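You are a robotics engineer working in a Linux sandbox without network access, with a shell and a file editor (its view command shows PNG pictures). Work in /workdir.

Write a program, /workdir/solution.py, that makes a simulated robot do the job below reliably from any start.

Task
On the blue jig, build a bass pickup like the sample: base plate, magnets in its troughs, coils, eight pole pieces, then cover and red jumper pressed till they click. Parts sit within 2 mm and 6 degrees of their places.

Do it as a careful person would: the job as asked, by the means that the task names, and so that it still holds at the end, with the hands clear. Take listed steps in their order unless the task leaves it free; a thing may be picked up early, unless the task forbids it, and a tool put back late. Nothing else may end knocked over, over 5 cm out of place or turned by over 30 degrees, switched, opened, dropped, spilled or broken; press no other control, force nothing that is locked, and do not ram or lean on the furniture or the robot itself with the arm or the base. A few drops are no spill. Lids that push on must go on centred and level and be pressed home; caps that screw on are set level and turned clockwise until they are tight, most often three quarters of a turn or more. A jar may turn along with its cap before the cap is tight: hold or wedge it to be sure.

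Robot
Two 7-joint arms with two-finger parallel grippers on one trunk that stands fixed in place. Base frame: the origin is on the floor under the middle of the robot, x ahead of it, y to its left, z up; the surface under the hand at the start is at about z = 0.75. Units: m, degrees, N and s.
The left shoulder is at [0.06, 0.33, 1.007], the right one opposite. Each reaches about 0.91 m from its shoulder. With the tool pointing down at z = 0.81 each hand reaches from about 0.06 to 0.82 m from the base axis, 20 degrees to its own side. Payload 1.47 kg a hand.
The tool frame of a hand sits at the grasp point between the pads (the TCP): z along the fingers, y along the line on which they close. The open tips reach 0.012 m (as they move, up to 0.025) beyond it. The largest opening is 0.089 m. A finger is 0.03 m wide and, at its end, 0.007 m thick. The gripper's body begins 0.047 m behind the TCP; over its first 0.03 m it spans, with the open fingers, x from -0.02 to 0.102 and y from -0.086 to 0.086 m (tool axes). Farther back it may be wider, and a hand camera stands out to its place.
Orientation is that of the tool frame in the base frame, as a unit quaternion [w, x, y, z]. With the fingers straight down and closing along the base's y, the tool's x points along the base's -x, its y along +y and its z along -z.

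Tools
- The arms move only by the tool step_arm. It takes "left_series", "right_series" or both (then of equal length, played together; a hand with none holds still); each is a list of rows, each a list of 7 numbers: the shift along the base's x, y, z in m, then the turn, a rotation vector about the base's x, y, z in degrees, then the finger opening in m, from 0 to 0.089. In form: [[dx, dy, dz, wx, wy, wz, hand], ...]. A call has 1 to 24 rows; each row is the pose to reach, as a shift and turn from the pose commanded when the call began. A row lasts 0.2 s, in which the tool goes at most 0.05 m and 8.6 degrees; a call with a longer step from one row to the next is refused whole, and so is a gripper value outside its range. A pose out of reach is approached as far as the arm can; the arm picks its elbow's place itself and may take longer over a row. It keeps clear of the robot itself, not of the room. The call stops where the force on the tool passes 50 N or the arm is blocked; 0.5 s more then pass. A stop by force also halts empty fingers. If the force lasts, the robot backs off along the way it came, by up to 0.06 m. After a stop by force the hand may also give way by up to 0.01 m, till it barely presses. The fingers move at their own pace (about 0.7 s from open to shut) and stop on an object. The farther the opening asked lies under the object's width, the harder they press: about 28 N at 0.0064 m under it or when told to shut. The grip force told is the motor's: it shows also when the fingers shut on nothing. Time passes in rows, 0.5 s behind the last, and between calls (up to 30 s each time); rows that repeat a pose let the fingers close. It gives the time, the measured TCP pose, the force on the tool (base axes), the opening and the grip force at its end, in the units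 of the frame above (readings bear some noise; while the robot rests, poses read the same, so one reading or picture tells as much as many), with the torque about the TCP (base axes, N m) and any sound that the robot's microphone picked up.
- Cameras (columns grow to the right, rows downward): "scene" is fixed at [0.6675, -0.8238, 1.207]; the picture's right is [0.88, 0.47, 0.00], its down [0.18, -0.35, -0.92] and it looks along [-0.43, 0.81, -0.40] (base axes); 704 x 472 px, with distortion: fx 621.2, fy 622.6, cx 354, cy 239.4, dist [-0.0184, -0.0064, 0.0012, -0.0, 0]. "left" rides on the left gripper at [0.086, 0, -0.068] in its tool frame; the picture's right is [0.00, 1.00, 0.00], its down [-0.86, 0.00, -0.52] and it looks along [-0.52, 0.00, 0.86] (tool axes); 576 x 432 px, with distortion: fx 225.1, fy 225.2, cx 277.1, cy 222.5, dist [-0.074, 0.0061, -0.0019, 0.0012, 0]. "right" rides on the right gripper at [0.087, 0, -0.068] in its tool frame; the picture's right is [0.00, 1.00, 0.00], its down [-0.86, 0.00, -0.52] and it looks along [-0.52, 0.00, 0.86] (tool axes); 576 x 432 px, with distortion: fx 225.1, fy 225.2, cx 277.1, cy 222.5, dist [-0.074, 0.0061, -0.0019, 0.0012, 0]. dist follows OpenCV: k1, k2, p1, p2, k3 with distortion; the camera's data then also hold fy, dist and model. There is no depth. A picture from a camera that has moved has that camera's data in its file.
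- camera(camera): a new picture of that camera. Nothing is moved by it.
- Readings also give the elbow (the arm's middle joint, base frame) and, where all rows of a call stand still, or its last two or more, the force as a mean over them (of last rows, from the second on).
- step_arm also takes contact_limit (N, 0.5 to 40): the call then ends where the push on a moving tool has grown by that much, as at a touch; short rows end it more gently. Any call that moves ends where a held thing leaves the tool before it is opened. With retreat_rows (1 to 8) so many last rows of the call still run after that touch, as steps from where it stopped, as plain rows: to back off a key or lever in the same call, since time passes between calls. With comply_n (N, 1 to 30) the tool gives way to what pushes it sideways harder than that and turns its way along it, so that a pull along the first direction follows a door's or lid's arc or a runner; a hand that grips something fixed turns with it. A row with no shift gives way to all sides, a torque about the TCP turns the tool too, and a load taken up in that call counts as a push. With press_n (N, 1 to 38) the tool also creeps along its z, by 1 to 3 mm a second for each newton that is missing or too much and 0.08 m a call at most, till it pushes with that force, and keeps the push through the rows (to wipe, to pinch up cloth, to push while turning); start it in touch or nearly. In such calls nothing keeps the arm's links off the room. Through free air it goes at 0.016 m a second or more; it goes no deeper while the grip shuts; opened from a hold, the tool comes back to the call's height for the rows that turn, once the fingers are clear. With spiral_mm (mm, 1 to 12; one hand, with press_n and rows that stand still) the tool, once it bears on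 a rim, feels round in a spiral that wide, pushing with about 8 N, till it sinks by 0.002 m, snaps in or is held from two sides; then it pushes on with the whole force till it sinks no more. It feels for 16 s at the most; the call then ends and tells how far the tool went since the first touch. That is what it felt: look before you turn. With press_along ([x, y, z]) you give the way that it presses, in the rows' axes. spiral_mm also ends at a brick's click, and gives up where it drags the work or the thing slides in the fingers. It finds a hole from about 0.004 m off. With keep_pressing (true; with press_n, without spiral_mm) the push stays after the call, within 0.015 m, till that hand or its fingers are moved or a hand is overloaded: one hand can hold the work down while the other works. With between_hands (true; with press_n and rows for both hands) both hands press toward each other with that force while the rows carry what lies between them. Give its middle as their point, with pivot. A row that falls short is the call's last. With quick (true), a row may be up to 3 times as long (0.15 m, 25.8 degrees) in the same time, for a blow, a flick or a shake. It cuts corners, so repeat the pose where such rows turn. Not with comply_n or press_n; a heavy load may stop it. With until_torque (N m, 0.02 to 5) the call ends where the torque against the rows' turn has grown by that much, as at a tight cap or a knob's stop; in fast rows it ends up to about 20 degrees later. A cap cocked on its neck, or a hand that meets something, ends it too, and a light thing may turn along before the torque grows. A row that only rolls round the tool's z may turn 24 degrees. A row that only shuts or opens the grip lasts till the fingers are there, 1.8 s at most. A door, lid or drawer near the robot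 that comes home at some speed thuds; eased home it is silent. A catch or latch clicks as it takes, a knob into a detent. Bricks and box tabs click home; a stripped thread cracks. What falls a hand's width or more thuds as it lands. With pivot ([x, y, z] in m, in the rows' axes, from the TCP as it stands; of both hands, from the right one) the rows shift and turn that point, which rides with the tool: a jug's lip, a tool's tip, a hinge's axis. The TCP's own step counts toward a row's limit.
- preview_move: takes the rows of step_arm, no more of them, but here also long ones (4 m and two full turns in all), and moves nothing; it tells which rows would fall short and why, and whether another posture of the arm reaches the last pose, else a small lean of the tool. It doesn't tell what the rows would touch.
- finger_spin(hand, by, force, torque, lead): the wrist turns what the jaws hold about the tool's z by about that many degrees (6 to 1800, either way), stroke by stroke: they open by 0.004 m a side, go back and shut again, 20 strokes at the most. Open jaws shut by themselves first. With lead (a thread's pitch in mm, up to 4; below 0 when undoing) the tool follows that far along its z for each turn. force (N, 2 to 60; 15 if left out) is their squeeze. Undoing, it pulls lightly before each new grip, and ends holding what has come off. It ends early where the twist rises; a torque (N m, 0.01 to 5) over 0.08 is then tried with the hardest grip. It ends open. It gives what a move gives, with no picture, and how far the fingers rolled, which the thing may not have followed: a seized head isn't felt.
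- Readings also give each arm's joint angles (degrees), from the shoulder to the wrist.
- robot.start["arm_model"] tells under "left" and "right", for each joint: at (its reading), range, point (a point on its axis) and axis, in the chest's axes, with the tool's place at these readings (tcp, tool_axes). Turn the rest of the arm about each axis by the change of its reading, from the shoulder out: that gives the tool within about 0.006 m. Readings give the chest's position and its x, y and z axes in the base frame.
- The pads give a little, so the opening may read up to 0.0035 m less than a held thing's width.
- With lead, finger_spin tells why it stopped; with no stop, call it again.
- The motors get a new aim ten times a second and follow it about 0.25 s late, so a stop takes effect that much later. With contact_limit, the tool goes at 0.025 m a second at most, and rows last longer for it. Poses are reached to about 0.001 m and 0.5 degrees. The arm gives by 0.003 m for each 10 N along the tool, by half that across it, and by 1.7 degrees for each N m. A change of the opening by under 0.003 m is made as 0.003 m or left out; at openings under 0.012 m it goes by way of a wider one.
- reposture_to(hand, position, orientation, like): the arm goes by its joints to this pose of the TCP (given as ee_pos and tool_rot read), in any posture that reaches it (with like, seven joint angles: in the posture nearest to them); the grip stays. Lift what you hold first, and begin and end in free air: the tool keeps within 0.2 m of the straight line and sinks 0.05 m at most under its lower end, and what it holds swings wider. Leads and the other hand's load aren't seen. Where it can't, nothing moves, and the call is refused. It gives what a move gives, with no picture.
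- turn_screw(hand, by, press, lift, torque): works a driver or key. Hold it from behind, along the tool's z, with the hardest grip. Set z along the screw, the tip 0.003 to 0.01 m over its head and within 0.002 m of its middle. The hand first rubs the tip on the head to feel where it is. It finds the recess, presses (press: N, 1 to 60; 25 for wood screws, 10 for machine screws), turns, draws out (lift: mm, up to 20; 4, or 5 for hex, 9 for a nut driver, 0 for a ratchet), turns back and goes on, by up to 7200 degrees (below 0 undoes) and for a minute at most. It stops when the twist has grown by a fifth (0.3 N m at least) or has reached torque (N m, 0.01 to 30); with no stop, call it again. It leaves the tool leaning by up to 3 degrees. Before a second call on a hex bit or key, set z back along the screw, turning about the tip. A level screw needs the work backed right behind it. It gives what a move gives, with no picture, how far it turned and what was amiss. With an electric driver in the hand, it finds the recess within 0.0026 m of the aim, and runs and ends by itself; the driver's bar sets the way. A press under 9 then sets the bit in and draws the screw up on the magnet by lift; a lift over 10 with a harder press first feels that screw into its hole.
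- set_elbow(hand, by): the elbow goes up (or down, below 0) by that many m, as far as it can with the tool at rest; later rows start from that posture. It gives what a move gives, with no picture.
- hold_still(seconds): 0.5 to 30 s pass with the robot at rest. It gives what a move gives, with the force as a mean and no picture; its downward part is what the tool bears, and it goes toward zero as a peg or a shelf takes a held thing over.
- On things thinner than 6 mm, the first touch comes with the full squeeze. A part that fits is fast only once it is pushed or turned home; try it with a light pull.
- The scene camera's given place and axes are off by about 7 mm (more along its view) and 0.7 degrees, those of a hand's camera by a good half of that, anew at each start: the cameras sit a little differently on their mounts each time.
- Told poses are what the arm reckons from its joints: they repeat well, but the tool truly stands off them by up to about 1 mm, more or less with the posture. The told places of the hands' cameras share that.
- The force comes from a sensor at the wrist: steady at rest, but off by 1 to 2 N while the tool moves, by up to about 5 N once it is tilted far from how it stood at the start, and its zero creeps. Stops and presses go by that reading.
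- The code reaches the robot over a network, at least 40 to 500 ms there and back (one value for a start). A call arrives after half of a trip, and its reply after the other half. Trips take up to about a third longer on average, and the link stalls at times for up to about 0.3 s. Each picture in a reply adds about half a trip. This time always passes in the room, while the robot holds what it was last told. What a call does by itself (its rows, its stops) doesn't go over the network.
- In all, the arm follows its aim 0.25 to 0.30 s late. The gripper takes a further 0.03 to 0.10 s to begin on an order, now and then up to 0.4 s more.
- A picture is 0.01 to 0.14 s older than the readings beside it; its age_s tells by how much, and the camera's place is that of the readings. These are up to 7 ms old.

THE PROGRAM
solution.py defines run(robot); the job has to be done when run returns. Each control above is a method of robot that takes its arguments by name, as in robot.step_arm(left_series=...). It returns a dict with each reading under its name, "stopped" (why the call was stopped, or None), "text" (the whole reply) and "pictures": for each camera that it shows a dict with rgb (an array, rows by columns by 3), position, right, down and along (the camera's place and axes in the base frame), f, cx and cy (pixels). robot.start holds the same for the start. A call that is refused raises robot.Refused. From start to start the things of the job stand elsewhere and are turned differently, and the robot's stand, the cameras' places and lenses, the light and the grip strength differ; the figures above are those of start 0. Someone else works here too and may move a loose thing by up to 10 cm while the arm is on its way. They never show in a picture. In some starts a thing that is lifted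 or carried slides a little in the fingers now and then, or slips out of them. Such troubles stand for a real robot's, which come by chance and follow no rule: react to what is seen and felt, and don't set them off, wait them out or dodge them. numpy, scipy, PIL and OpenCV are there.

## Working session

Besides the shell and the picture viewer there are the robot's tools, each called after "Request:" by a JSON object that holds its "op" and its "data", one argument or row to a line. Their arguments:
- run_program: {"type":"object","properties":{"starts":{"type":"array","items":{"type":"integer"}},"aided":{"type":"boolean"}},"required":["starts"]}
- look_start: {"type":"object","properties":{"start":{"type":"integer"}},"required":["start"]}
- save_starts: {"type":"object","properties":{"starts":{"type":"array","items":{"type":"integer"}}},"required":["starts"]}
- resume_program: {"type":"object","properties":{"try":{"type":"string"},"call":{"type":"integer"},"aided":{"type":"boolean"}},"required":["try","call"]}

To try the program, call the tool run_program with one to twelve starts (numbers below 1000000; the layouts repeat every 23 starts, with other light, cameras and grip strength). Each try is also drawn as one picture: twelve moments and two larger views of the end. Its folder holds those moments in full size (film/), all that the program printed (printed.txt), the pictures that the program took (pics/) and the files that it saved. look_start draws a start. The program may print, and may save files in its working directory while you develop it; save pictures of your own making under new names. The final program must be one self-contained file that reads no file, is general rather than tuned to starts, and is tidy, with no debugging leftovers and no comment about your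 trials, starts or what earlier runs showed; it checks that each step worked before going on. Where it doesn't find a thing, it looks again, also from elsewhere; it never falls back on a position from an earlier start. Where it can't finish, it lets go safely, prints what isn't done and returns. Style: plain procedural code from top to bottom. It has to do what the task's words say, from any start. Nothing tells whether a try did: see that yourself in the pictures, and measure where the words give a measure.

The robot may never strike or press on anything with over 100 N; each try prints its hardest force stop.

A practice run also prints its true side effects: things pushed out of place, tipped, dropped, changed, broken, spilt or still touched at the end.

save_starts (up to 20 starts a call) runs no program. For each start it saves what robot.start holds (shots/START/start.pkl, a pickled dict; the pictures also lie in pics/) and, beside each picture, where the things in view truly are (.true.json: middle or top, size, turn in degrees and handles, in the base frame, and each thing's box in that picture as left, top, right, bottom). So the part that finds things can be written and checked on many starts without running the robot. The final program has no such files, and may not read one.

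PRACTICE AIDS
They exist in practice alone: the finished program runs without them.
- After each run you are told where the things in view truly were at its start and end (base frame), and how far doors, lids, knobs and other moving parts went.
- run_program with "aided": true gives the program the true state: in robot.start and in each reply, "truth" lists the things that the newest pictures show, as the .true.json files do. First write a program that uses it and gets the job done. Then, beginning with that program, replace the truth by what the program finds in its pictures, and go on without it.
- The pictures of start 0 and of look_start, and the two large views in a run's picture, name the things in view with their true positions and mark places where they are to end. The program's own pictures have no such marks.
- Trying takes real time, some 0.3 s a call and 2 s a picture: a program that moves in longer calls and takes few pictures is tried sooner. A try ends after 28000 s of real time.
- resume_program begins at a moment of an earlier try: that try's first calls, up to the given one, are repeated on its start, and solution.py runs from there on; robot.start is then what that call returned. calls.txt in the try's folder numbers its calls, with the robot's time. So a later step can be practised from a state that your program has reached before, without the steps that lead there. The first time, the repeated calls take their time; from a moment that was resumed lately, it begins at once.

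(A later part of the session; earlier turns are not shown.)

```bash
cd /workdir && cat src/g_act.py src/h_main.py
```

```text
# ---------------------------------------------------------------- picking up, setting down and seating

def settle(hand, goal):
    """Goes to a pose close by and takes out what the arm misses it by."""
    move(hand, goal, rest=2)
    for _ in range(2):
        miss = goal[:3, 3] - measured(hand)[:3, 3]
        if 0.45 * MM < norm(miss[:2]) < 0.003:
            move(hand, shifted(state["aim"][hand], 0.6 * miss), rest=1)


def lower(hand, height, limit=4):
    """Feels straight down to a height of the TCP. Returns how far above it the hand ended."""
    start = state["aim"][hand]
    drop = measured(hand)[2, 3] - height
    depths = np.r_[np.arange(0, drop - 0.007, 0.004)[1:], np.arange(max(drop - 0.007, MM), drop, MM), drop]
    play(hand, [shifted(start, -UP * depth) for depth in depths], contact_limit=limit)
    return measured(hand)[2, 3] - height


def press(hand, force, poses=None):
    """Pushes down with a force, standing still or moving through some poses."""
    return play(hand, poses or [state["aim"][hand]] * 10, press_n=force, press_along=[0, 0, -1])


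def latched():
    """Whether the last sound of a catch was its click, and not its coming loose."""
    return max(state["heard"].rfind("snap"), state["heard"].rfind("click")) > state["heard"].rfind("pop")


def press_home(hand, forces):
    """Pushes harder and harder until a catch clicks or the hand sinks away, then eases off."""
    height = measured(hand)[2, 3]
    for force in forces:
        if latched() or measured(hand)[2, 3] < height - 0.005 or press(hand, force):
            break
    press(hand, 2)


def wiggle(hand, goal, reach):
    """Slides a held part to and fro round its place under a light push, so that it drops in."""
    path = [(0, 0), (1, 0), (-1, 0), (-1, 0.45), (1, 0.45), (1, -0.45), (-1, -0.45), (0, 0)]
    centre = shifted(goal, UP * (state["aim"][hand][2, 3] - goal[2, 3]))
    along = np.cross(centre[:3, 1], UP)
    stops = [shifted(centre, reach * (x * along + y * centre[:3, 1])) for x, y in path]
    poses = [pose for start, end in zip(stops, stops[1:]) for pose in rows_between(hand, start, end, 0.51 * reach)]
    press(hand, 4, stops[:1] * 2 + poses + stops[-1:] * 2)


def feel_top(hand, part, pose, grip):
    """Touches a part's top with the shut fingertips, held as in a grip. Returns how far above its expected height it is."""
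    touching = pose @ shifted(grip, UP * (part["size"][2] - lowest(grip, 0.0)))
    set_fingers(hand, 0.0)
    move(hand, shifted(touching, UP * 0.009))
    return lower(hand, touching[2, 3] - 0.004, limit=3) - 0.004


def holding(hand, width):
    return finger_gap(hand) > max(width - 0.004, 0.0008)


def let_go(hand, width):
    set_fingers(hand, max(width + 0.0035, 0.0125))
    rise(hand, 0.022)


def pick(plan, part, pose):
    """Takes a part after a last look at it. Returns the tool's pose on the part, or None if the hand does not have it."""
    hand, width, flat = plan["hand"], plan["width"], slant(pose) < 1
    hover = drawn_in(hand, shifted(pose @ plan["take"], UP * (part["size"][2] + (0.022 if part is PLATE else 0.009))))
    stopped = travel(hand, hover, plan["gap"])
    if twisted(hand):
        stopped = travel(hand, hover, plan["gap"])
    if stopped:
        return None
    tilt = 0.01 if flat else 0.5
    seen, share = fit(part["outline"], [take_view(hand)], pose, (1.5, 1.5, 0.2, tilt, tilt, 0.01 if part["round"] else 1.5), (5, 3, 2, 2))
    if share < (0.15 if part is LYING_POLE else 0.45) or apart(seen, pose) > 0.005:
        return None
    goal = seen @ plan["take"]
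    if plan["put"] is None and (part is MAGNET or part is COIL):
        excess = feel_top(hand, part, seen, plan["take"])
        if abs(excess) > 0.003:
            return None
        goal[2, 3] += excess
        rise(hand, 0.004)
        set_fingers(hand, plan["gap"])
    move(hand, drawn_in(hand, shifted(goal, UP * (min(hover[2, 3] - 0.004, state["aim"][hand][2, 3]) - goal[2, 3]))))
    if flat and part is PLATE and width > 0.005:
        above_touch = lowest(goal, plan["gap"]) - seen[2, 3]
        if lower(hand, goal[2, 3] - above_touch - 0.004, limit=3) > 0.0068:
            return None
        goal[2, 3] = measured(hand)[2, 3] + above_touch
        move(hand, shifted(state["aim"][hand], UP * (above_touch + 0.0002)))
    elif lower(hand, goal[2, 3]) > 0.002:
        return None
    set_fingers(hand, 0.0)
    miss = inverse(goal) @ measured(hand)
    if not holding(hand, width) or (plan["put"] is None and finger_gap(hand) > width + 0.003):
        return None
    if rise(hand, 0.012) or not holding(hand, width):
        return None
    return plan["grip"] @ frame(miss[0, 3], 0, miss[2, 3], pitch=turn_between(np.eye(4), miss)[1])


def push(plan, pose):
    """Pushes a part gently with the shut fingers."""
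    hand, start = plan["hand"], pose @ plan["take"]
    if not travel(hand, drawn_in(hand, shifted(start, UP * 0.03)), 0.0):
        move(hand, shifted(start, UP * 0.022))
        if lower(hand, start[2, 3], limit=3) < 0.003:
            move(hand, shifted(state["aim"][hand], plan["push"]), step=0.004, rest=0, contact_limit=6)
        rise(hand, 0.025)


def set_down(hand, put, width):
    """Carries a part to a free spot and leaves it there."""
    if not carry(hand, shifted(put, UP * 0.012), 0.004 if width > 0.005 else 0.025):
        move(hand, shifted(put, UP * 0.008))
        lower(hand, put[2, 3] - 0.003, limit=3)
    let_go(hand, width)


def sight_jig(view, landmarks, blockers):
    """Where a view shows the jig, moved as far as the landmarks on it have shifted."""
    jig, _ = fit(JIG["outline"], [view], state["jig"][view["hand"]], (1.5, 1.5, 0.4, 0.15, 0.15, 0.4), (4, 3, 2), blockers)
    return jig if landmarks is None else fit(landmarks, [view], jig, (0.7, 0.7, 0.01, 0.01, 0.01, 0.5), (4, 3, 2), blockers)[0]


def line_up(job, hand, grip):
    """Looks at the held part and at its place in one picture. Returns the tool's pose for that place."""
    part, view = job["part"], take_view(hand)
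    expected, turn = view["tool"] @ inverse(grip), 0.02 if part["round"] else 1
    held, share = fit(part["outline"], [view], expected, (2, 0.5, 0.4 if part["round"] else 1.2, 0.3 * turn, 3 * turn, 0.6 * turn))
    if norm(turn_between(expected, held)) < 1.5 and abs(held[2, 3] - expected[2, 3]) < 0.0016:
        held, share = fit(part["outline"], [view], expected, (0.7, 0.4, 0.3, 0.1 * turn, 0.15 * turn, 0.4 * turn), (4, 3, 2))
    held = held if share > 0.4 else expected
    jig = sight_jig(view, job["landmarks"], [body(part, held, 0.002)])
    return level(jig, jig[2, 3]) @ job["place"] @ inverse(held) @ view["tool"]


def seat(job, hand, grip):
    """Brings a held part over its place and feels it in. Returns whether it went down.

    Where the fingertips let it enter only a little, it is first set on the edge, to feel it drop from there.
    """
    width, entry = job["part"]["size"][1], job["entry"]
    goal = state["jig"][hand] @ job["place"] @ grip
    if carry(hand, shifted(goal, UP * job["hover"]), job["floor"]):
        return False
    state["heard"] = ""
    for reach in (0.0016, 0.0024, 0.0034):
        goal = line_up(job, hand, grip)
        if apart(goal, measured(hand)) > 0.003 or norm(turn_between(measured(hand), goal)) > 1.5:
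            move(hand, shifted(goal, UP * job["hover"]), rest=2)
            goal = line_up(job, hand, grip)
        bottom = goal[2, 3] + max(0, state["jig"][hand][2, 3] + JIG_TOP + job["clear"] - lowest(goal, width - 0.002))
        edge_height = goal[2, 3] + entry
        aside = state["jig"][hand][:3, 1] * np.sign(job["place"][1, 3]) * 0.002 * (edge_height - bottom < 0.0035)
        settle(hand, shifted(goal, UP * (entry + 0.0025) + aside))
        centre = shifted(state["aim"][hand], -aside)
        lower(hand, bottom - 0.002)
        enough = measured(hand)[2, 3] - 0.0009 if aside.any() else bottom + min(0.45 * (edge_height - bottom), 0.004 if job["clicks"] else 0.003)
        if holding(hand, width) and measured(hand)[2, 3] > enough:
            wiggle(hand, centre, reach)
        if not holding(hand, width):
            return False
        if measured(hand)[2, 3] < enough:
            if job["clicks"]:
                press_home(hand, (10, 14, 18, 22, 26))
            return True
        move(hand, shifted(state["aim"][hand], UP * (goal[2, 3] + job["hover"] - state["aim"][hand][2, 3])), step=0.01, rest=2)
    return False


def bedded(job, hand, grip):
    """Feels whether a part lies right down in its place, and slides it in with the fingertips where it does not."""
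    place = state["jig"][hand] @ job["place"]
    for reach in (0.0016, 0.0026, 0.0036, None):
        down = feel_top(hand, job["part"], place, grip) < 0.0011
        if not down and reach:
            wiggle(hand, place @ grip, reach)
        rise(hand, 0.009)
        if down:
            return True
    return False


def push_home(job, hand):
    """Presses a part that sits in its place with the fingertips: the cover on both ends, the jumper on its top."""
    part = job["part"]
    gap, yaws = (0.07, (90, 270)) if part is COVER else (0.0, (0, 180))
    top = apply(state["jig"][hand] @ job["place"], [job["offset"], 0, part["size"][2]])
    for tilt in (0, 4, 8, 12):
        for yaw in np.add(yaws, heading((state["jig"][hand] @ job["place"])[:3, 0])):
            tool = hand_frame(top, yaw, tilt) @ frame(z=-tip_length(gap))
            if awkwardness(hand, tool) is not None and not travel(hand, shifted(tool, UP * 0.012), gap):
                if lower(hand, tool[2, 3] - 0.004) > 0.001:
                    press_home(hand, (14, 20, 26, 32, 37))
                return rise(hand, 0.022)
    return None


def views_of_jig(hand, landmarks=None):
    """Two views of the work, their cameras' places corrected by where they show it."""
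    jig = state["jig"][hand]
    return [{**view, "told": jig @ inverse(sight_jig(view, landmarks, ())) @ view["told"]}
            for view in look_at(hand, apply(jig, [0, 0, 0.02]))]


def sighted(part, place, views):
    """A part's pose on the jig if the views show it lying level in its place, else None."""
    expected, turn = state["jig"][views[0]["hand"]] @ place, 0.01 if part["round"] else 2
    pose, share = fit(part["outline"], views, expected, (2, 2, 2, turn / 2, turn, turn), (5, 3, 2, 2))
    miss = inverse(expected) @ pose
    roll, pitch, yaw = np.abs(turn_between(np.eye(4), miss))
    lift = miss[2, 3] + np.radians([pitch, roll]) @ part["size"][:2] / 2
    good = share > 0.4 and norm(miss[:2, 3]) < 0.003 and yaw < 3 and -0.003 < lift < (0.005 if part is MAGNET else 0.0036)
    return place @ level(miss, 0) if good else None


def placed(job, hand, grip):
    """Checks a part that the hand has just left. Returns its pose on the jig, or None if it is not in its place."""
    part, place = job["part"], job["place"]
    if part is POLE:
        mouth = apply(state["jig"][hand] @ place, (circle(1.5) + 15 * UP) * MM)
        return place if mean_at([take_view(hand)], mouth, lambda view: colours(view)[..., 2]) > 50 else None
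    return sighted(part, place, views_of_jig(hand)) if job["clicks"] or bedded(job, hand, grip) else None


def note_fitted(part, place):
    """Enters a part among the things that stay where they are."""
    pose = state["bench"] @ place
    state["fixtures"].append((part, pose, place[2, 3] + part["size"][2]))
    if part is PLATE:
        state["fixtures"] += [(PIN, pose @ frame(x, y), place[2, 3] + 0.012) for x, y in COIL_PINS + [TERMINAL[:2]]]


def install(job):
    """Finds a part, moves it until a hand can take it well, and puts it in its place. Returns its pose on the jig, or None."""
    kinds, hint = job["kinds"], None
    job["part"] = kinds[0]
    job["grips"] = final_grips(job)
    state["failed"], state["missed"] = [], []
    for _ in range(14):
        found = locate(kinds, hint)
        if found is None and state["missed"]:
            hint, state["missed"] = state["missed"][-1][:3, 3], []
            continue
        if found is None:
            return None
        part, pose = found
        plan, hint = choose(job, part, pose), pose[:3, 3]
        if plan is None:
            return None
        hand, width = plan["hand"], plan["width"]
        if "push" in plan:
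            push(plan, pose)
            state["failed"].append((hand, pose @ plan["take"]))
            hint = hint + plan["push"] * [1, 1, 0]
            continue
        grip = pick(plan, part, pose)
        if grip is None:
            state["failed"].append((hand, pose @ plan["take"]))
            state["missed"].append(pose)
            let_go(hand, plan["gap"] - 0.0035)
            continue
        if plan["put"] is not None:
            set_down(hand, plan["put"], width)
        elif seat(job, hand, grip):
            let_go(hand, width)
            place = placed(job, hand, grip)
            if place is not None and job["clicks"] and not latched():
                push_home(job, hand)
                place = placed(job, hand, grip) if latched() else None
            if place is not None:
                note_fitted(part, place)
                return place
            hint = (state["bench"] @ job["place"])[:3, 3]
            continue
        elif holding(hand, width):
            aside = best_put(job, part, plan, state["aim"][hand], free_spots(part, hint))
            set_down(hand, pose @ plan["take"] if aside is None else aside[1], width)
        hint = level(measured(hand) @ inverse(grip))[:3, 3]
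    return None


# ---------------------------------------------------------------- the job

def begin(robot):
    start = robot.start
    state.update(robot=robot, reading=start, heard="", busy=None, fixtures=[], missed=[], jig={})
    state["left"] = ["base plate", "magnets", "coils", "pole pieces", "cover", "red jumper"]
    state["shoulder"] = {hand: np.add(start["chest position"], start["arm_model"][hand]["point"][0]) for hand in HANDS}
    state["aim"] = {hand: measured(hand) for hand in HANDS}
    state["gap"] = {hand: OPEN for hand in HANDS}
    state["mount"] = {hand: np.eye(4) for hand in HANDS}
    state["gain"] = {hand: np.ones(3, np.float32) for hand in HANDS}
    state["heights"] = np.full(plan_grid(frame(), *BENCH, CELL).shape[:2], CLUTTER)


def prepare():
    """Finds the jig, calibrates both hands on it and looks over the bench. Returns whether that worked."""
    jig = state["bench"] = find_jig()
    if jig is None:
        return False
    for hand in HANDS:
        park(hand)
    for hand in HANDS:
        state["jig"][hand], share = calibrate(hand, jig)
    survey()
    state["fixtures"] = [(PIN, jig @ frame(side * 0.056, -side * 0.013), 0.025) for side in (-1, 1)]
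    for _, pose in search(SAMPLE, state["survey"], jig, *BENCH, least=0.3)[:1]:
        state["fixtures"].append((STAND, shifted(pose, -0.014 * jig[:3, 1]), 0.035))
    return True


def step(kinds, place, landmarks, floor, entry, clear=0.0, hover=None, clicks=False, offset=0.0):
    """One part to be fitted. Heights in mm: the fingertips hold it `floor` above its underside and stay `clear` above the jig;
    it begins to engage `entry` above its place."""
    return {"kinds": kinds, "place": place, "landmarks": landmarks, "floor": floor * MM, "entry": entry * MM, "clear": clear * MM,
            "hover": (hover or entry + 4) * MM, "clicks": clicks, "offset": offset * MM}


def build():
    """Fits the parts in their order, and strikes each step off the list of those left."""
    left = state["left"]
    plate = install(step([PLATE], frame(z=JIG_TOP), None, floor=0, entry=8))
    if plate is None:
        return
    left.remove("base plate")

    landmarks = carried(plate, PLATE["outline"])
    for y in (11.25, -11.25):
        if install(step([MAGNET, SIDE_MAGNET], plate @ frame(0, y * MM, 2 * MM), landmarks, floor=1.6, entry=2, clear=4, hover=13)) is None:
            return
    left.remove("magnets")

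    coils = []
    for y, floor, clear in ((11.5, 2, 7), (-11.5, 9.3, 20)):
        coils.append(install(step([COIL, SIDE_COIL], plate @ frame(0, y * MM, 7 * MM), landmarks, floor=floor, entry=5, clear=clear, hover=16)))
        if coils[-1] is None:
            return
    left.remove("coils")

    for coil in coils:
        for k, (x, _) in enumerate(BORES):
            marks = np.vstack([rim(box(45, 10.5), 13, WHITER), *(rim(circle(5.1, *bore), 13, -WHITER) for bore in BORES[k:])])
            if install(step([POLE, LYING_POLE], coil @ frame(x * MM), carried(coil, marks), floor=8, entry=13, clear=20, hover=21)) is None:
                return
    left.remove("pole pieces")

    views = views_of_jig(state["busy"])
    coils = [coil if (seen := sighted(COIL, coil, views)) is None else seen for coil in coils]
    if install(step([COVER], level((coils[0] + coils[1]) / 2, JIG_TOP + 4.6 * MM), None, floor=5, entry=16, clear=4, hover=25, clicks=True)) is None:
        return
    left.remove("cover")

    if install(step([JUMPER, LYING_JUMPER], plate @ frame(*TERMINAL[:2], 5.5 * MM), landmarks, floor=5, entry=7.5, clear=4, hover=19.5, clicks=True, offset=8)) is None:
        return
    left.remove("red jumper")


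def clear_away():
    """Sets down what a hand may still hold and takes both hands away from the work."""
    for hand in sorted(HANDS, key=lambda hand: hand != state["busy"]):
        if state["gap"][hand] == 0 and holding(hand, 0):
            lower(hand, TABLE + 0.012, limit=3)
            let_go(hand, finger_gap(hand))
        park(hand)


def run(robot):
    begin(robot)
    try:
        if prepare():
            build()
    except robot.Refused as refusal:
        print("The robot refused a move:", refusal)
    clear_away()
    print("Not done: " + ", ".join(state["left"]) + "." if state["left"] else "The pickup is built.")
```

```bash
cd /workdir && cat dev.py build.sh tr.sh ed.py lib.py t_plan.py slips.py fails.py st.py; ls runs | tail -30
```

```text
import pickle, time, traceback, sys, os
RESUME = None
LOG = {"views": [], "truth": [], "fits": [], "snaps": []}
TRACE = []; CALLS = [0]; DONE = []; SEEN = set()
_run = run
class _Counting:
    def __init__(self, robot): self._robot = robot; self.start = robot.start; self.Refused = robot.Refused
    def __getattr__(self, name):
        inner = getattr(self._robot, name)
        def call(*a, **k):
            CALLS[0] += 1
            return inner(*a, **k)
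        return call
def _p(pose, ref=None):
    if pose is None: return "None"
    if ref is not None: pose = inverse(ref) @ pose
    return "[%.1f %.1f %.1f|%.1f %.1f %.1f]" % (*(pose[:3, 3] * 1000), *turn_between(np.eye(4), pose))
def _say(*a): TRACE.append(" ".join(map(str, ("%4.0f v%d" % (state["reading"]["time"], len(LOG["views"]) - 1), *a))))
def take_view(hand):
    reply = state["robot"].camera(camera=hand)
    view = make_view(hand, reply["pictures"][hand], measured(hand), finger_gap(hand))
    view["n"] = len(LOG["views"]); view["time"] = state["reading"]["time"]; view["tag"] = traceback.extract_stack()[-2].name
    LOG["views"].append(view); LOG["truth"].append(reply.get("truth"))
    return view
def _wrap(name, after):
    inner = globals()[name]
    def outer(*a, **k):
        r = inner(*a, **k)
        after(r, *a, **k)
        return r
    globals()[name] = outer
def _fit(r, outline, views, pose, *a, **k):
    who = traceback.extract_stack()[-3].name
    LOG["fits"].append((who, [v.get("n") for v in views], outline.astype(np.float32), pose, r[0], r[1]))
    if who not in ("refine", "find_jig", "<genexpr>"): _say("  fit", who, len(outline), _p(r[0], pose), "%.2f" % r[1])
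def _play(r, hand, poses, **k):
    R = state["reading"]; J = R[hand + "_joint angles"]
    extra = [l for l in R["text"].splitlines() if any(w in l.lower() for w in ("heard", "spiral", "felt", "short", "press")) and not l.startswith("stopped")]
    why = str(r)
    if "as much as was asked" in why: why = "touch"
    if (r and why != "touch") or extra or k.get("press_n", 0) > 24: _say("  PLAY", hand, k or "", why[:90], "at", np.round(measured(hand)[:3, 3] * 1000, 1), "F", np.round(R[hand + "_force"], 1), " / ".join(extra)[:260])
    key = (str(r)[-30:], tuple(k), bool(extra))
    if key not in SEEN: SEEN.add(key); LOG.setdefault("texts", []).append((list(R), R["text"]))
    LOG.setdefault("joints", []).append((R["time"], hand, J, R[hand + "_ee_pos"]))
def _choose(r, job, part, pose):
    if r is None: return _say("PLAN none")
    if "push" in r: return _say("PLAN", r["hand"], "topple" if r["push"][2] > 0 else "shove", "tilt %.0f" % np.degrees(np.arcsin((pose @ r["take"])[2, 0])), np.round(r["push"] * 1000), "clash", clash(pose @ r["take"], 0, 0, pose[2, 3]))
    _say("PLAN", r["hand"], "direct" if r["put"] is None else "raise" if r.get("raises") else "fetch", "tilt %.0f" % np.degrees(np.arcsin(r["grip"][2, 0])),
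         "skew %.0f" % (wrap(2 * (heading(r["take"][:3, 1]) - heading(r["grip"][:3, 1]))) / 2), "pin" * bool(r["width"] < 0.005), "clash", clash(pose @ r["take"], r["width"], r["gap"], pose[2, 3]),
         "" if r["put"] is None else np.round(apply(inverse(state["bench"]), r["put"][:3, 3]) * 1000))
def _plain(): return {k: v for k, v in state.items() if k not in ("robot", "reading", "heard", "survey", "job")}
PARTS_BY_NAME = {k: v for k, v in globals().items() if isinstance(v, dict) and "shades" in v}
def _snap():
    s = _plain(); s["fixtures"] = [([k for k, v in PARTS_BY_NAME.items() if v is p][0], a, b) for p, a, b in s["fixtures"]]
    LOG["snaps"].append({"call": CALLS[0], "state": pickle.dumps(s), "survey": [v["n"] for v in state["survey"]], "done": list(DONE), "reading": {k: v for k, v in state["reading"].items() if k != "pictures"}})
    _say("SNAP", len(LOG["snaps"]) - 1, "call", CALLS[0])
_wrap("fit", _fit); _wrap("play", _play); _wrap("choose", _choose)
_wrap("refine", lambda r, part, views, pose: _say("  refine", part["name"], _p(r[0]), "%.2f" % r[1]))
_wrap("inspect", lambda r, kinds, point, *a: _say("inspect", kinds[0]["name"], np.round(point * 1000), "None" if r is None else ("lying " if "upright" in r[0] else "side " if r[0]["topples"] else "") + _p(r[1])))
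_wrap("survey", lambda r, **k: _say("SURVEY", k))
_wrap("pick", lambda r, plan, part, pose: _say("pick", r is not None, _p(r, plan["grip"]), "gap %.1f" % (finger_gap(plan["hand"]) * 1000), "F", np.round(state["reading"][plan["hand"] + "_force"], 1)))
_wrap("lower", lambda r, hand, height, **k: _say("  lower left %.2f" % (r * 1000), "touch" if state["reading"]["stopped"] else "", "z %.2f" % (measured(hand)[2, 3] * 1000), "F", np.round(state["reading"][hand + "_force"], 1)))
_wrap("settle", lambda r, hand, goal: _say("  settle", _p(measured(hand), goal)) if norm(measured(hand)[:2, 3] - goal[:2, 3]) > 0.0003 else None)
_wrap("wiggle", lambda r, hand, goal, reach: _say("  wiggle", reach, "z %.2f" % (measured(hand)[2, 3] * 1000), _p(measured(hand), goal)))
_wrap("line_up", lambda r, job, hand, grip: _say("  goal z %.2f" % (r[2, 3] * 1000), _p(r, state["jig"][hand] @ job["place"] @ grip)))
_wrap("untwist", lambda r, hand: _say("UNTWIST", hand, [int(j) for j in [q for q in LOG["joints"] if q[1] == hand][-1][2]], [int(j) for j in state["reading"][hand + "_joint angles"]]))
_wrap("seat", lambda r, *a: _say("seat", r))
_wrap("feel_top", lambda r, hand, part, *a: _say("  FEEL", part["name"], traceback.extract_stack()[-3].name, "%.2f" % (r * 1000)))
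_wrap("placed", lambda r, job, hand, grip: _say("PLACED", job["part"]["name"], _p(r, job["place"])))
DROPS = 0.0
_carry, _true_play = carry, play
_RNG = [None]; _DROPPED = [0]
def carry(hand, end, below):
    if _RNG[0] is None: _RNG[0] = np.random.default_rng(int(abs(state["bench"][0, 3]) * 1e6) + int(DROPS * 1000))
    name = state["job"]["part"]["name"]
    if _DROPPED[0] or _RNG[0].random() >= DROPS * (0.35 if name == "pole piece" else 1): return _carry(hand, end, below)
    _DROPPED[0] += 1
    def dropping(hand, poses, **k):
        globals()["play"] = _true_play
        n = int(_RNG[0].integers(2, len(poses)))
        if _true_play(hand, poses[:max(n - 3, 1)]): return "stopped"
        start, rest = state["aim"][hand], poses[max(n - 3, 1):n + 2]
        rows = [[*(p[:3, 3] - start[:3, 3]).tolist(), *turn_between(start, p).tolist(), 0.0 if i < 2 else min(max(finger_gap(hand) + 0.006, 0.013), OPEN)] for i, p in enumerate(rest + rest[-1:] * 3)]
        state["reading"] = state["robot"].step_arm(**{hand + "_series": rows}); state["aim"][hand] = measured(hand)
        _say("  OWN DROP row", n, "of", len(poses), "at", np.round(measured(hand)[:3, 3] * 1000, 1))
        set_fingers(hand, 0.0)
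        return "dropped"
    globals()["play"] = dropping
    return _carry(hand, end, below)
_install, _prepare = install, prepare
SKIP = []
def install(job):
    if SKIP: return SKIP.pop(0)
    state["job"] = job; _DROPPED[0] = 0
    r = _install(job)
    del state["job"]
    if r is not None: DONE.append(r); _snap()
    return r
def prepare():
    if RESUME is None:
        r = _prepare()
        if r: _snap()
        return r
    return True
def _resume(robot):
    old = pickle.load(open("/workdir/runs/%s/log.pkl" % RESUME[0], "rb")); snap = old["snaps"][RESUME[1]]
    state.update(pickle.loads(snap["state"])); state.update(robot=robot, reading=snap["reading"], heard="", left=["base plate", "magnets", "coils", "pole pieces", "cover", "red jumper"])
    state["fixtures"] = [(PARTS_BY_NAME[p], a, b) for p, a, b in state["fixtures"]]
    state["survey"] = []
    for n in snap["survey"]:
        v = old["views"][n]; v["rgb"] = cv2.imdecode(v["rgb"], 1); v["n"] = len(LOG["views"])
        LOG["views"].append(v); LOG["truth"].append(old["truth"][n]); state["survey"].append(v)
    SKIP.extend(snap["done"]); DONE.extend(snap["done"]); CALLS[0] = snap["call"]
def run(robot):
    t0 = time.time(); c0 = time.process_time()
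    if RESUME: globals()["begin"] = _resume
    try:
        _run(_Counting(robot))
    except Exception:
        print(traceback.format_exc())
    try:
        LOG["end"] = robot.camera(camera="scene").get("truth")
    except Exception: pass
    LOG["state"] = _plain()
    for v in LOG["views"]: v["rgb"] = cv2.imencode(".png", v["rgb"])[1]
    pickle.dump(LOG, open("log.pkl", "wb"))
    with open("trace.txt", "w") as f: f.write("\n".join(TRACE) + "\n")
    print("real", round(time.time() - t0), "cpu", round(time.process_time() - c0), "views", len(LOG["views"]))
#!/bin/sh
# build.sh [dev [RUN SNAP]]
cd /workdir; cat src/*.py > solution.py; [ "$1" = dev ] && cat dev.py >> solution.py
if [ -n "$2" ]; then sed -i "s/^RESUME = None/RESUME = ('$2', $3)/" solution.py; grep "SNAP $3 " runs/$2/trace.txt; fi
python3 -m py_compile solution.py
#!/bin/sh
# tr.sh RUN [from to] : the main lines of a trace
awk -v a="${2:-0}" -v b="${3:-99999}" '$1>=a && $1<=b' /workdir/runs/$1/trace.txt | grep -E "${4:-PLAN|PLAY|PLACED|seat|pick |SURVEY|inspect|posture}" | grep -v "fit pick" | cut -c1-${5:-150}
def sub(path, old, new, count=1):
    s=open('/workdir/'+path).read()
    assert old in s, (path, old)
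    open('/workdir/'+path,'w').write(s.replace(old,new,count))
def redef(path, name, text):
    """replace a top-level function"""
    import re
    s=open('/workdir/'+path).read()
    m=re.search(r'^def %s\(.*?(?=^\S|\Z)'%name, s, re.S|re.M) 
    m=re.search(r'^def %s\(.*?\n(?=\n\n|\Z)'%name, s, re.S|re.M)
    assert m, name
    open('/workdir/'+path,'w').write(s[:m.start()]+text.strip('\n')+'\n'+s[m.end():] if text.strip() else s[:m.start()]+s[m.end()+2:])
"""dev helpers: exec the src parts into this module's globals"""
import glob, pickle, json, os, sys, time
PARTS = sorted(glob.glob('/workdir/src/*.py'))
for _p in PARTS:
    exec(compile(open(_p).read(), _p, 'exec'), globals())
from mont import mont
def survey_dir(k):
    for r in ('009','010','011'):
        d=f'/workdir/runs/{r}_start{k}'
        if os.path.exists(d+'/log.pkl'): return d
def load(d):
    if isinstance(d,int): d=survey_dir(d)
    L=pickle.load(open(d+'/log.pkl','rb'))
    for v in L['views']:
        if v['rgb'].ndim<3: v['rgb']=cv2.imdecode(v['rgb'],1)
    state.clear(); state.update(L['state'])
    return L
def truths(L, last=True):
    """merge: list of dicts"""
    out=[]
    for T in (L['truth'][::-1] if last else L['truth']):
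        for t in T or []:
            pass
    return out
def save(name,img):
    cv2.imwrite('/workdir/v/'+name+'.png', np.clip(img,0,255).astype(np.uint8)[...,::-1] if img.ndim==3 else np.clip(img,0,255).astype(np.uint8))
def all_truth(L):
    """things over all pictures of a log, latest position wins for unique names"""
    out=[]
    for T in L['truth']:
        for t in T or []:
            same=[o for o in out if o['name']==t['name'] and np.linalg.norm(np.subtract(o['centre'],t['centre']))<0.004]
            if not same: out.append(t)
    return out
def jig_grid(jig, a0,a1,b0,b1,cell,z):
    a,b=np.meshgrid(np.arange(a0,a1,cell),np.arange(b1,b0,-cell))
    return apply(jig,np.stack([a,b,np.full_like(a,z)],-1))
def mosaic(views, grid):
    best=np.full(grid.shape[:2],1e9); img=np.zeros(grid.shape,np.float32)
    for v in views:
        im,seen=from_above(v,grid)
        eye=camera_pose(v)[:3,3]
        d=norm(grid-eye); cost=d*d/(eye[2]-grid[...,2])
        ok=seen&(cost<best)
        img[ok]=im[ok]; best[ok]=cost[ok]
    return img,best
def crop(v, point, half=24, scale=4, draw=None):
    px=project(v,np.array([point]))[0]
    M=np.array([[scale,0,scale*(half-px[0])],[0,scale,scale*(half-px[1])]],float)
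    im=cv2.warpAffine(np.clip(colours(v),0,255).astype(np.uint8)[...,::-1],M,(2*half*scale,2*half*scale),flags=cv2.INTER_CUBIC)
    for pts,col in draw or []:
        for q in pts:
            q=M@np.r_[q,1]; cv2.circle(im,(int(round(q[0])),int(round(q[1]))),1,col,-1)
    return im
def near_views(views,point,n):
    p=np.array([point]); c=[(norm(camera_pose(v)[:3,3]-p[0]),i) for i,v in enumerate(views) if visible(v,p)[0]]
    return [views[i] for d,i in sorted(c)[:n]]
def draw_fit(v, outline, pose, im, M, col):
    P=carried(pose,outline); eye=camera_pose(v)[:3,3]
    one,other=(np.sum(P[:,k:k+3]*(eye-P[:,:3]),-1)>0 for k in (9,12))
    keep=(one!=other)&visible(v,P[:,:3])
    for q in project(v,P[keep,:3]):
        q=M@np.r_[q,1]; cv2.circle(im,(int(round(q[0]*8)),int(round(q[1]*8))),7,col,-1,cv2.LINE_AA,3)
def shot(L, n, scale=1.0, centre=(277,222), size=(576,432), fits=True):
    v=L['views'][n]
    if len(centre)==3: centre=project(v,np.array([centre]))[0]
    M=np.array([[scale,0,size[0]/2-scale*centre[0]],[0,scale,size[1]/2-scale*centre[1]]],float)
    im=cv2.warpAffine(v['rgb'][...,::-1].copy(),M,size,flags=cv2.INTER_CUBIC)
    if fits:
        for k,(who,ns,outline,p0,p1,sh) in enumerate([f for f in L.get('fits',[]) if n in f[1] and f[0]!='<genexpr>']):
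            draw_fit(v,outline,p1,im,M,[(0,255,0),(255,0,255),(0,255,255)][k%3])
    cv2.putText(im,'%d %s'%(n,v.get('tag','')),(4,14),0,0.5,(255,255,255),1)
    return im
from t_map import *
import lib
def jobs():
    return {'base plate':dict(part=PLATE,place=frame(z=0.015),floor=0.0),'magnet bar':dict(part=MAGNET,place=frame(0,0.011,0.0165),floor=0.002),
    'wound coil':dict(part=COIL,place=frame(0,0.0115,0.0215),floor=0.0095),'pole piece':dict(part=POLE,place=frame(-0.0285,0.0115,0.0215),floor=0.010),
    'pickup cover':dict(part=COVER,place=frame(z=0.0185),floor=0.006),'red jumper':dict(part=JUMPER,place=frame(0.057,0.013,0.0175),floor=0.007,offset=0.008)}
def desc(plan,pose):
    if plan is None: return 'NONE!!'
    g=plan['grip']; t=np.degrees(np.arcsin(g[2,0])); sk=wrap(2*(heading(plan['take'][:3,1])-heading(g[:3,1])))/2
    c=clash(pose@plan['take'],plan['width'],plan['gap'],pose[2,3])
    return plan['hand'][0].upper()+('' if plan['put'] is None else 'r' if plan.get('raises') else 'f')+('%d'%round(t) if abs(t)>1 else '')+('s%d'%round(sk) if abs(sk)>1 and plan['width']>0.013 else '')+('P' if plan['width']<0.005 else '')+('c%d'%c if c>3 else '')
if __name__=="__main__":
  pass
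for k in ([] if __name__!="__main__" else map(int,sys.argv[1:]) if len(sys.argv)>1 else range(23)):
    L=setup(k); out=[]; t0=time.time(); state['busy']='left'
    T=all_truth(L); S=[t for t in T if t['name']=='mounted sample'][0]
    state['fixtures']=[]; state['failed']=[]
    for name,job in jobs().items():
        if os.environ.get('ONLY') and name not in os.environ['ONLY']: continue
        if name=='magnet bar': state['fixtures']=[(PLATE,state['bench'],0.04)]
        job['grips']=final_grips(job); o=[]
        if not job['grips']: out.append('NOGRIP'); continue
        for t in [t for t in T if t['name']==name]:
            part=job['part']
            if t['tilt']>45: part=LYING_POLE if part is POLE else LYING_JUMPER
            pose=frame(*t['centre'][:2],t['foot_top_z'][0],t['yaw'])
            if part is PLATE and t['tilt']>2:
                pose,sh=refine(PLATE,near_views(L['views'][14:],t['centre'],2),frame(*t['centre'][:2],TABLE+0.006,t['yaw']))
            carve(near_views(L['views'],t['centre'],3),pose[:3,3],0.1,without=body(part,pose,0.003))
            s=''
            for it in range(4):
                plan=choose(job,part,pose); s+=('>' if it else '')+desc(plan,pose)
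                if plan is None or plan['put'] is None: break
                pose=plan['put']@inverse(plan['grip']); pose=level(pose, TABLE+JIG_TOP if pose[2,3]>TABLE+0.012 else TABLE)
                if plan.get('raises'): part=job['part']
            o.append(s)
        out.append(' '.join(o))
    print(k,' | '.join(out),'%.0fs'%(time.time()-t0),flush=True)
"""slips.py RUN: every slip with the plan before it and what was found after"""
import sys,glob,re
for d in sorted(glob.glob('runs/%s_start*'%sys.argv[1]),key=lambda s:int(s.split('start')[1])):
    L=[l.rstrip() for l in open(d+'/trace.txt')]
    for i,l in enumerate(L):
        if 'left the tool' in l or 'OWN DROP' in l:
            plan=[x for x in L[:i] if ' PLAN ' in x][-1]; ins=[x for x in L[:i] if ' inspect ' in x][-1]
            pk=[x for x in L[:i] if re.search(r' pick (True|False)',x)][-1:] or ['0']
            held=int(l.split()[0])-int(pk[0].split()[0]) if pk!=['0'] and L.index(pk[0])>L.index(plan) else 'at pick'
            nxt=[x for x in L[i:] if ' inspect ' in x][:1] or ['']
            print(d.split('start')[1].rjust(3),l.split()[0],ins.split()[3],' '.join(plan.split()[4:7]),'pin'*(' pin' in plan),'after',held,re.search(r'at \[(.*?)\]',l).group(0),'->',nxt[0].split(']',1)[-1])
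"""fails.py RUN: every failed pick with its plan and the last lines before"""
import sys,glob,re
for d in sorted(glob.glob('runs/%s_start*'%sys.argv[1]),key=lambda s:int(s.split('start')[1])):
    L=[l.rstrip() for l in open(d+'/trace.txt')]
    for i,l in enumerate(L):
        if 'pick False' in l:
            k=max(j for j in range(i) if ' PLAN ' in L[j]); ins=[x for x in L[:i] if ' inspect ' in x][-1]
            mid=[re.sub(r'\s+',' ',' '.join(x.split()[2:]))[:48] for x in L[k+1:i] if 'UNTW' not in x and 'FEEL' not in x]
            print(d.split('start')[1].rjust(3),l.split()[0],ins.split()[3],'z',re.findall(r'([\d.]+)\|',ins)[0],' '.join(L[k].split()[4:11]),'||',' ; '.join(m.replace('lower left','low').replace('fit pick ','fit') .split(' F ')[0] for m in mid[-2:]),'||',l.split('None')[1])
"""st.py RUNPREFIX [part] : seating statistics: per attempt goal offset, height above goal at touch / after wiggle"""
import sys,glob,re
want=sys.argv[2:] 
for d in sorted(glob.glob('runs/%s_start*'%sys.argv[1]),key=lambda s:int(s.split('start')[1])):
    out={}; part=None; goal=None; cur=''
    for l in open(d+'/trace.txt'):
        w=l.split()[2:]
        if w[0]=='inspect': part=w[1]; goal=None
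        elif w[0]=='goal': goal=float(w[2])
        elif w[0]=='lower' and goal: cur+=' %.1f'%(float(w[w.index('z')+1])-goal)
        elif w[0]=='wiggle': cur+='>%.1f'%(float(w[3])-goal)
        elif w[0]=='PLAY' and 'snap' in l: cur+=' S%.1f'%(float(re.search(r'at \[(.*?)\]',l).group(1).split()[2])-goal)
        elif w[0]=='PLAY' and 'left the tool' in l: cur+=' SLIP'
        elif w[0]=='pick' and w[1]=='False': out.setdefault(part,[]).append('x')
        elif w[0]=='seat': out.setdefault(part,[]).append(cur.strip()+('' if w[1]=='True' else '!')); cur=''; goal=None
        elif w[0]=='PLACED' and w[-1]=='None': out[part][-1]+='(rej)'
    print(d.split('start')[1].rjust(3),' | '.join(k[:3]+': '+', '.join(v[:12]) for k,v in out.items() if not want or k[:3] in want)[:400])
018_start11
018_start15
018_start17
018_start2
018_start22
018_start4
018_start5
018_start6
018_start9
019_start0
019_start11
019_start15
019_start22
019_start9
020_start1
020_start10
020_start12
020_start13
020_start14
020_start16
020_start18
020_start19
020_start20
020_start3
020_start7
020_start8
021_start0
021_start20
021_start7
021_start9
```

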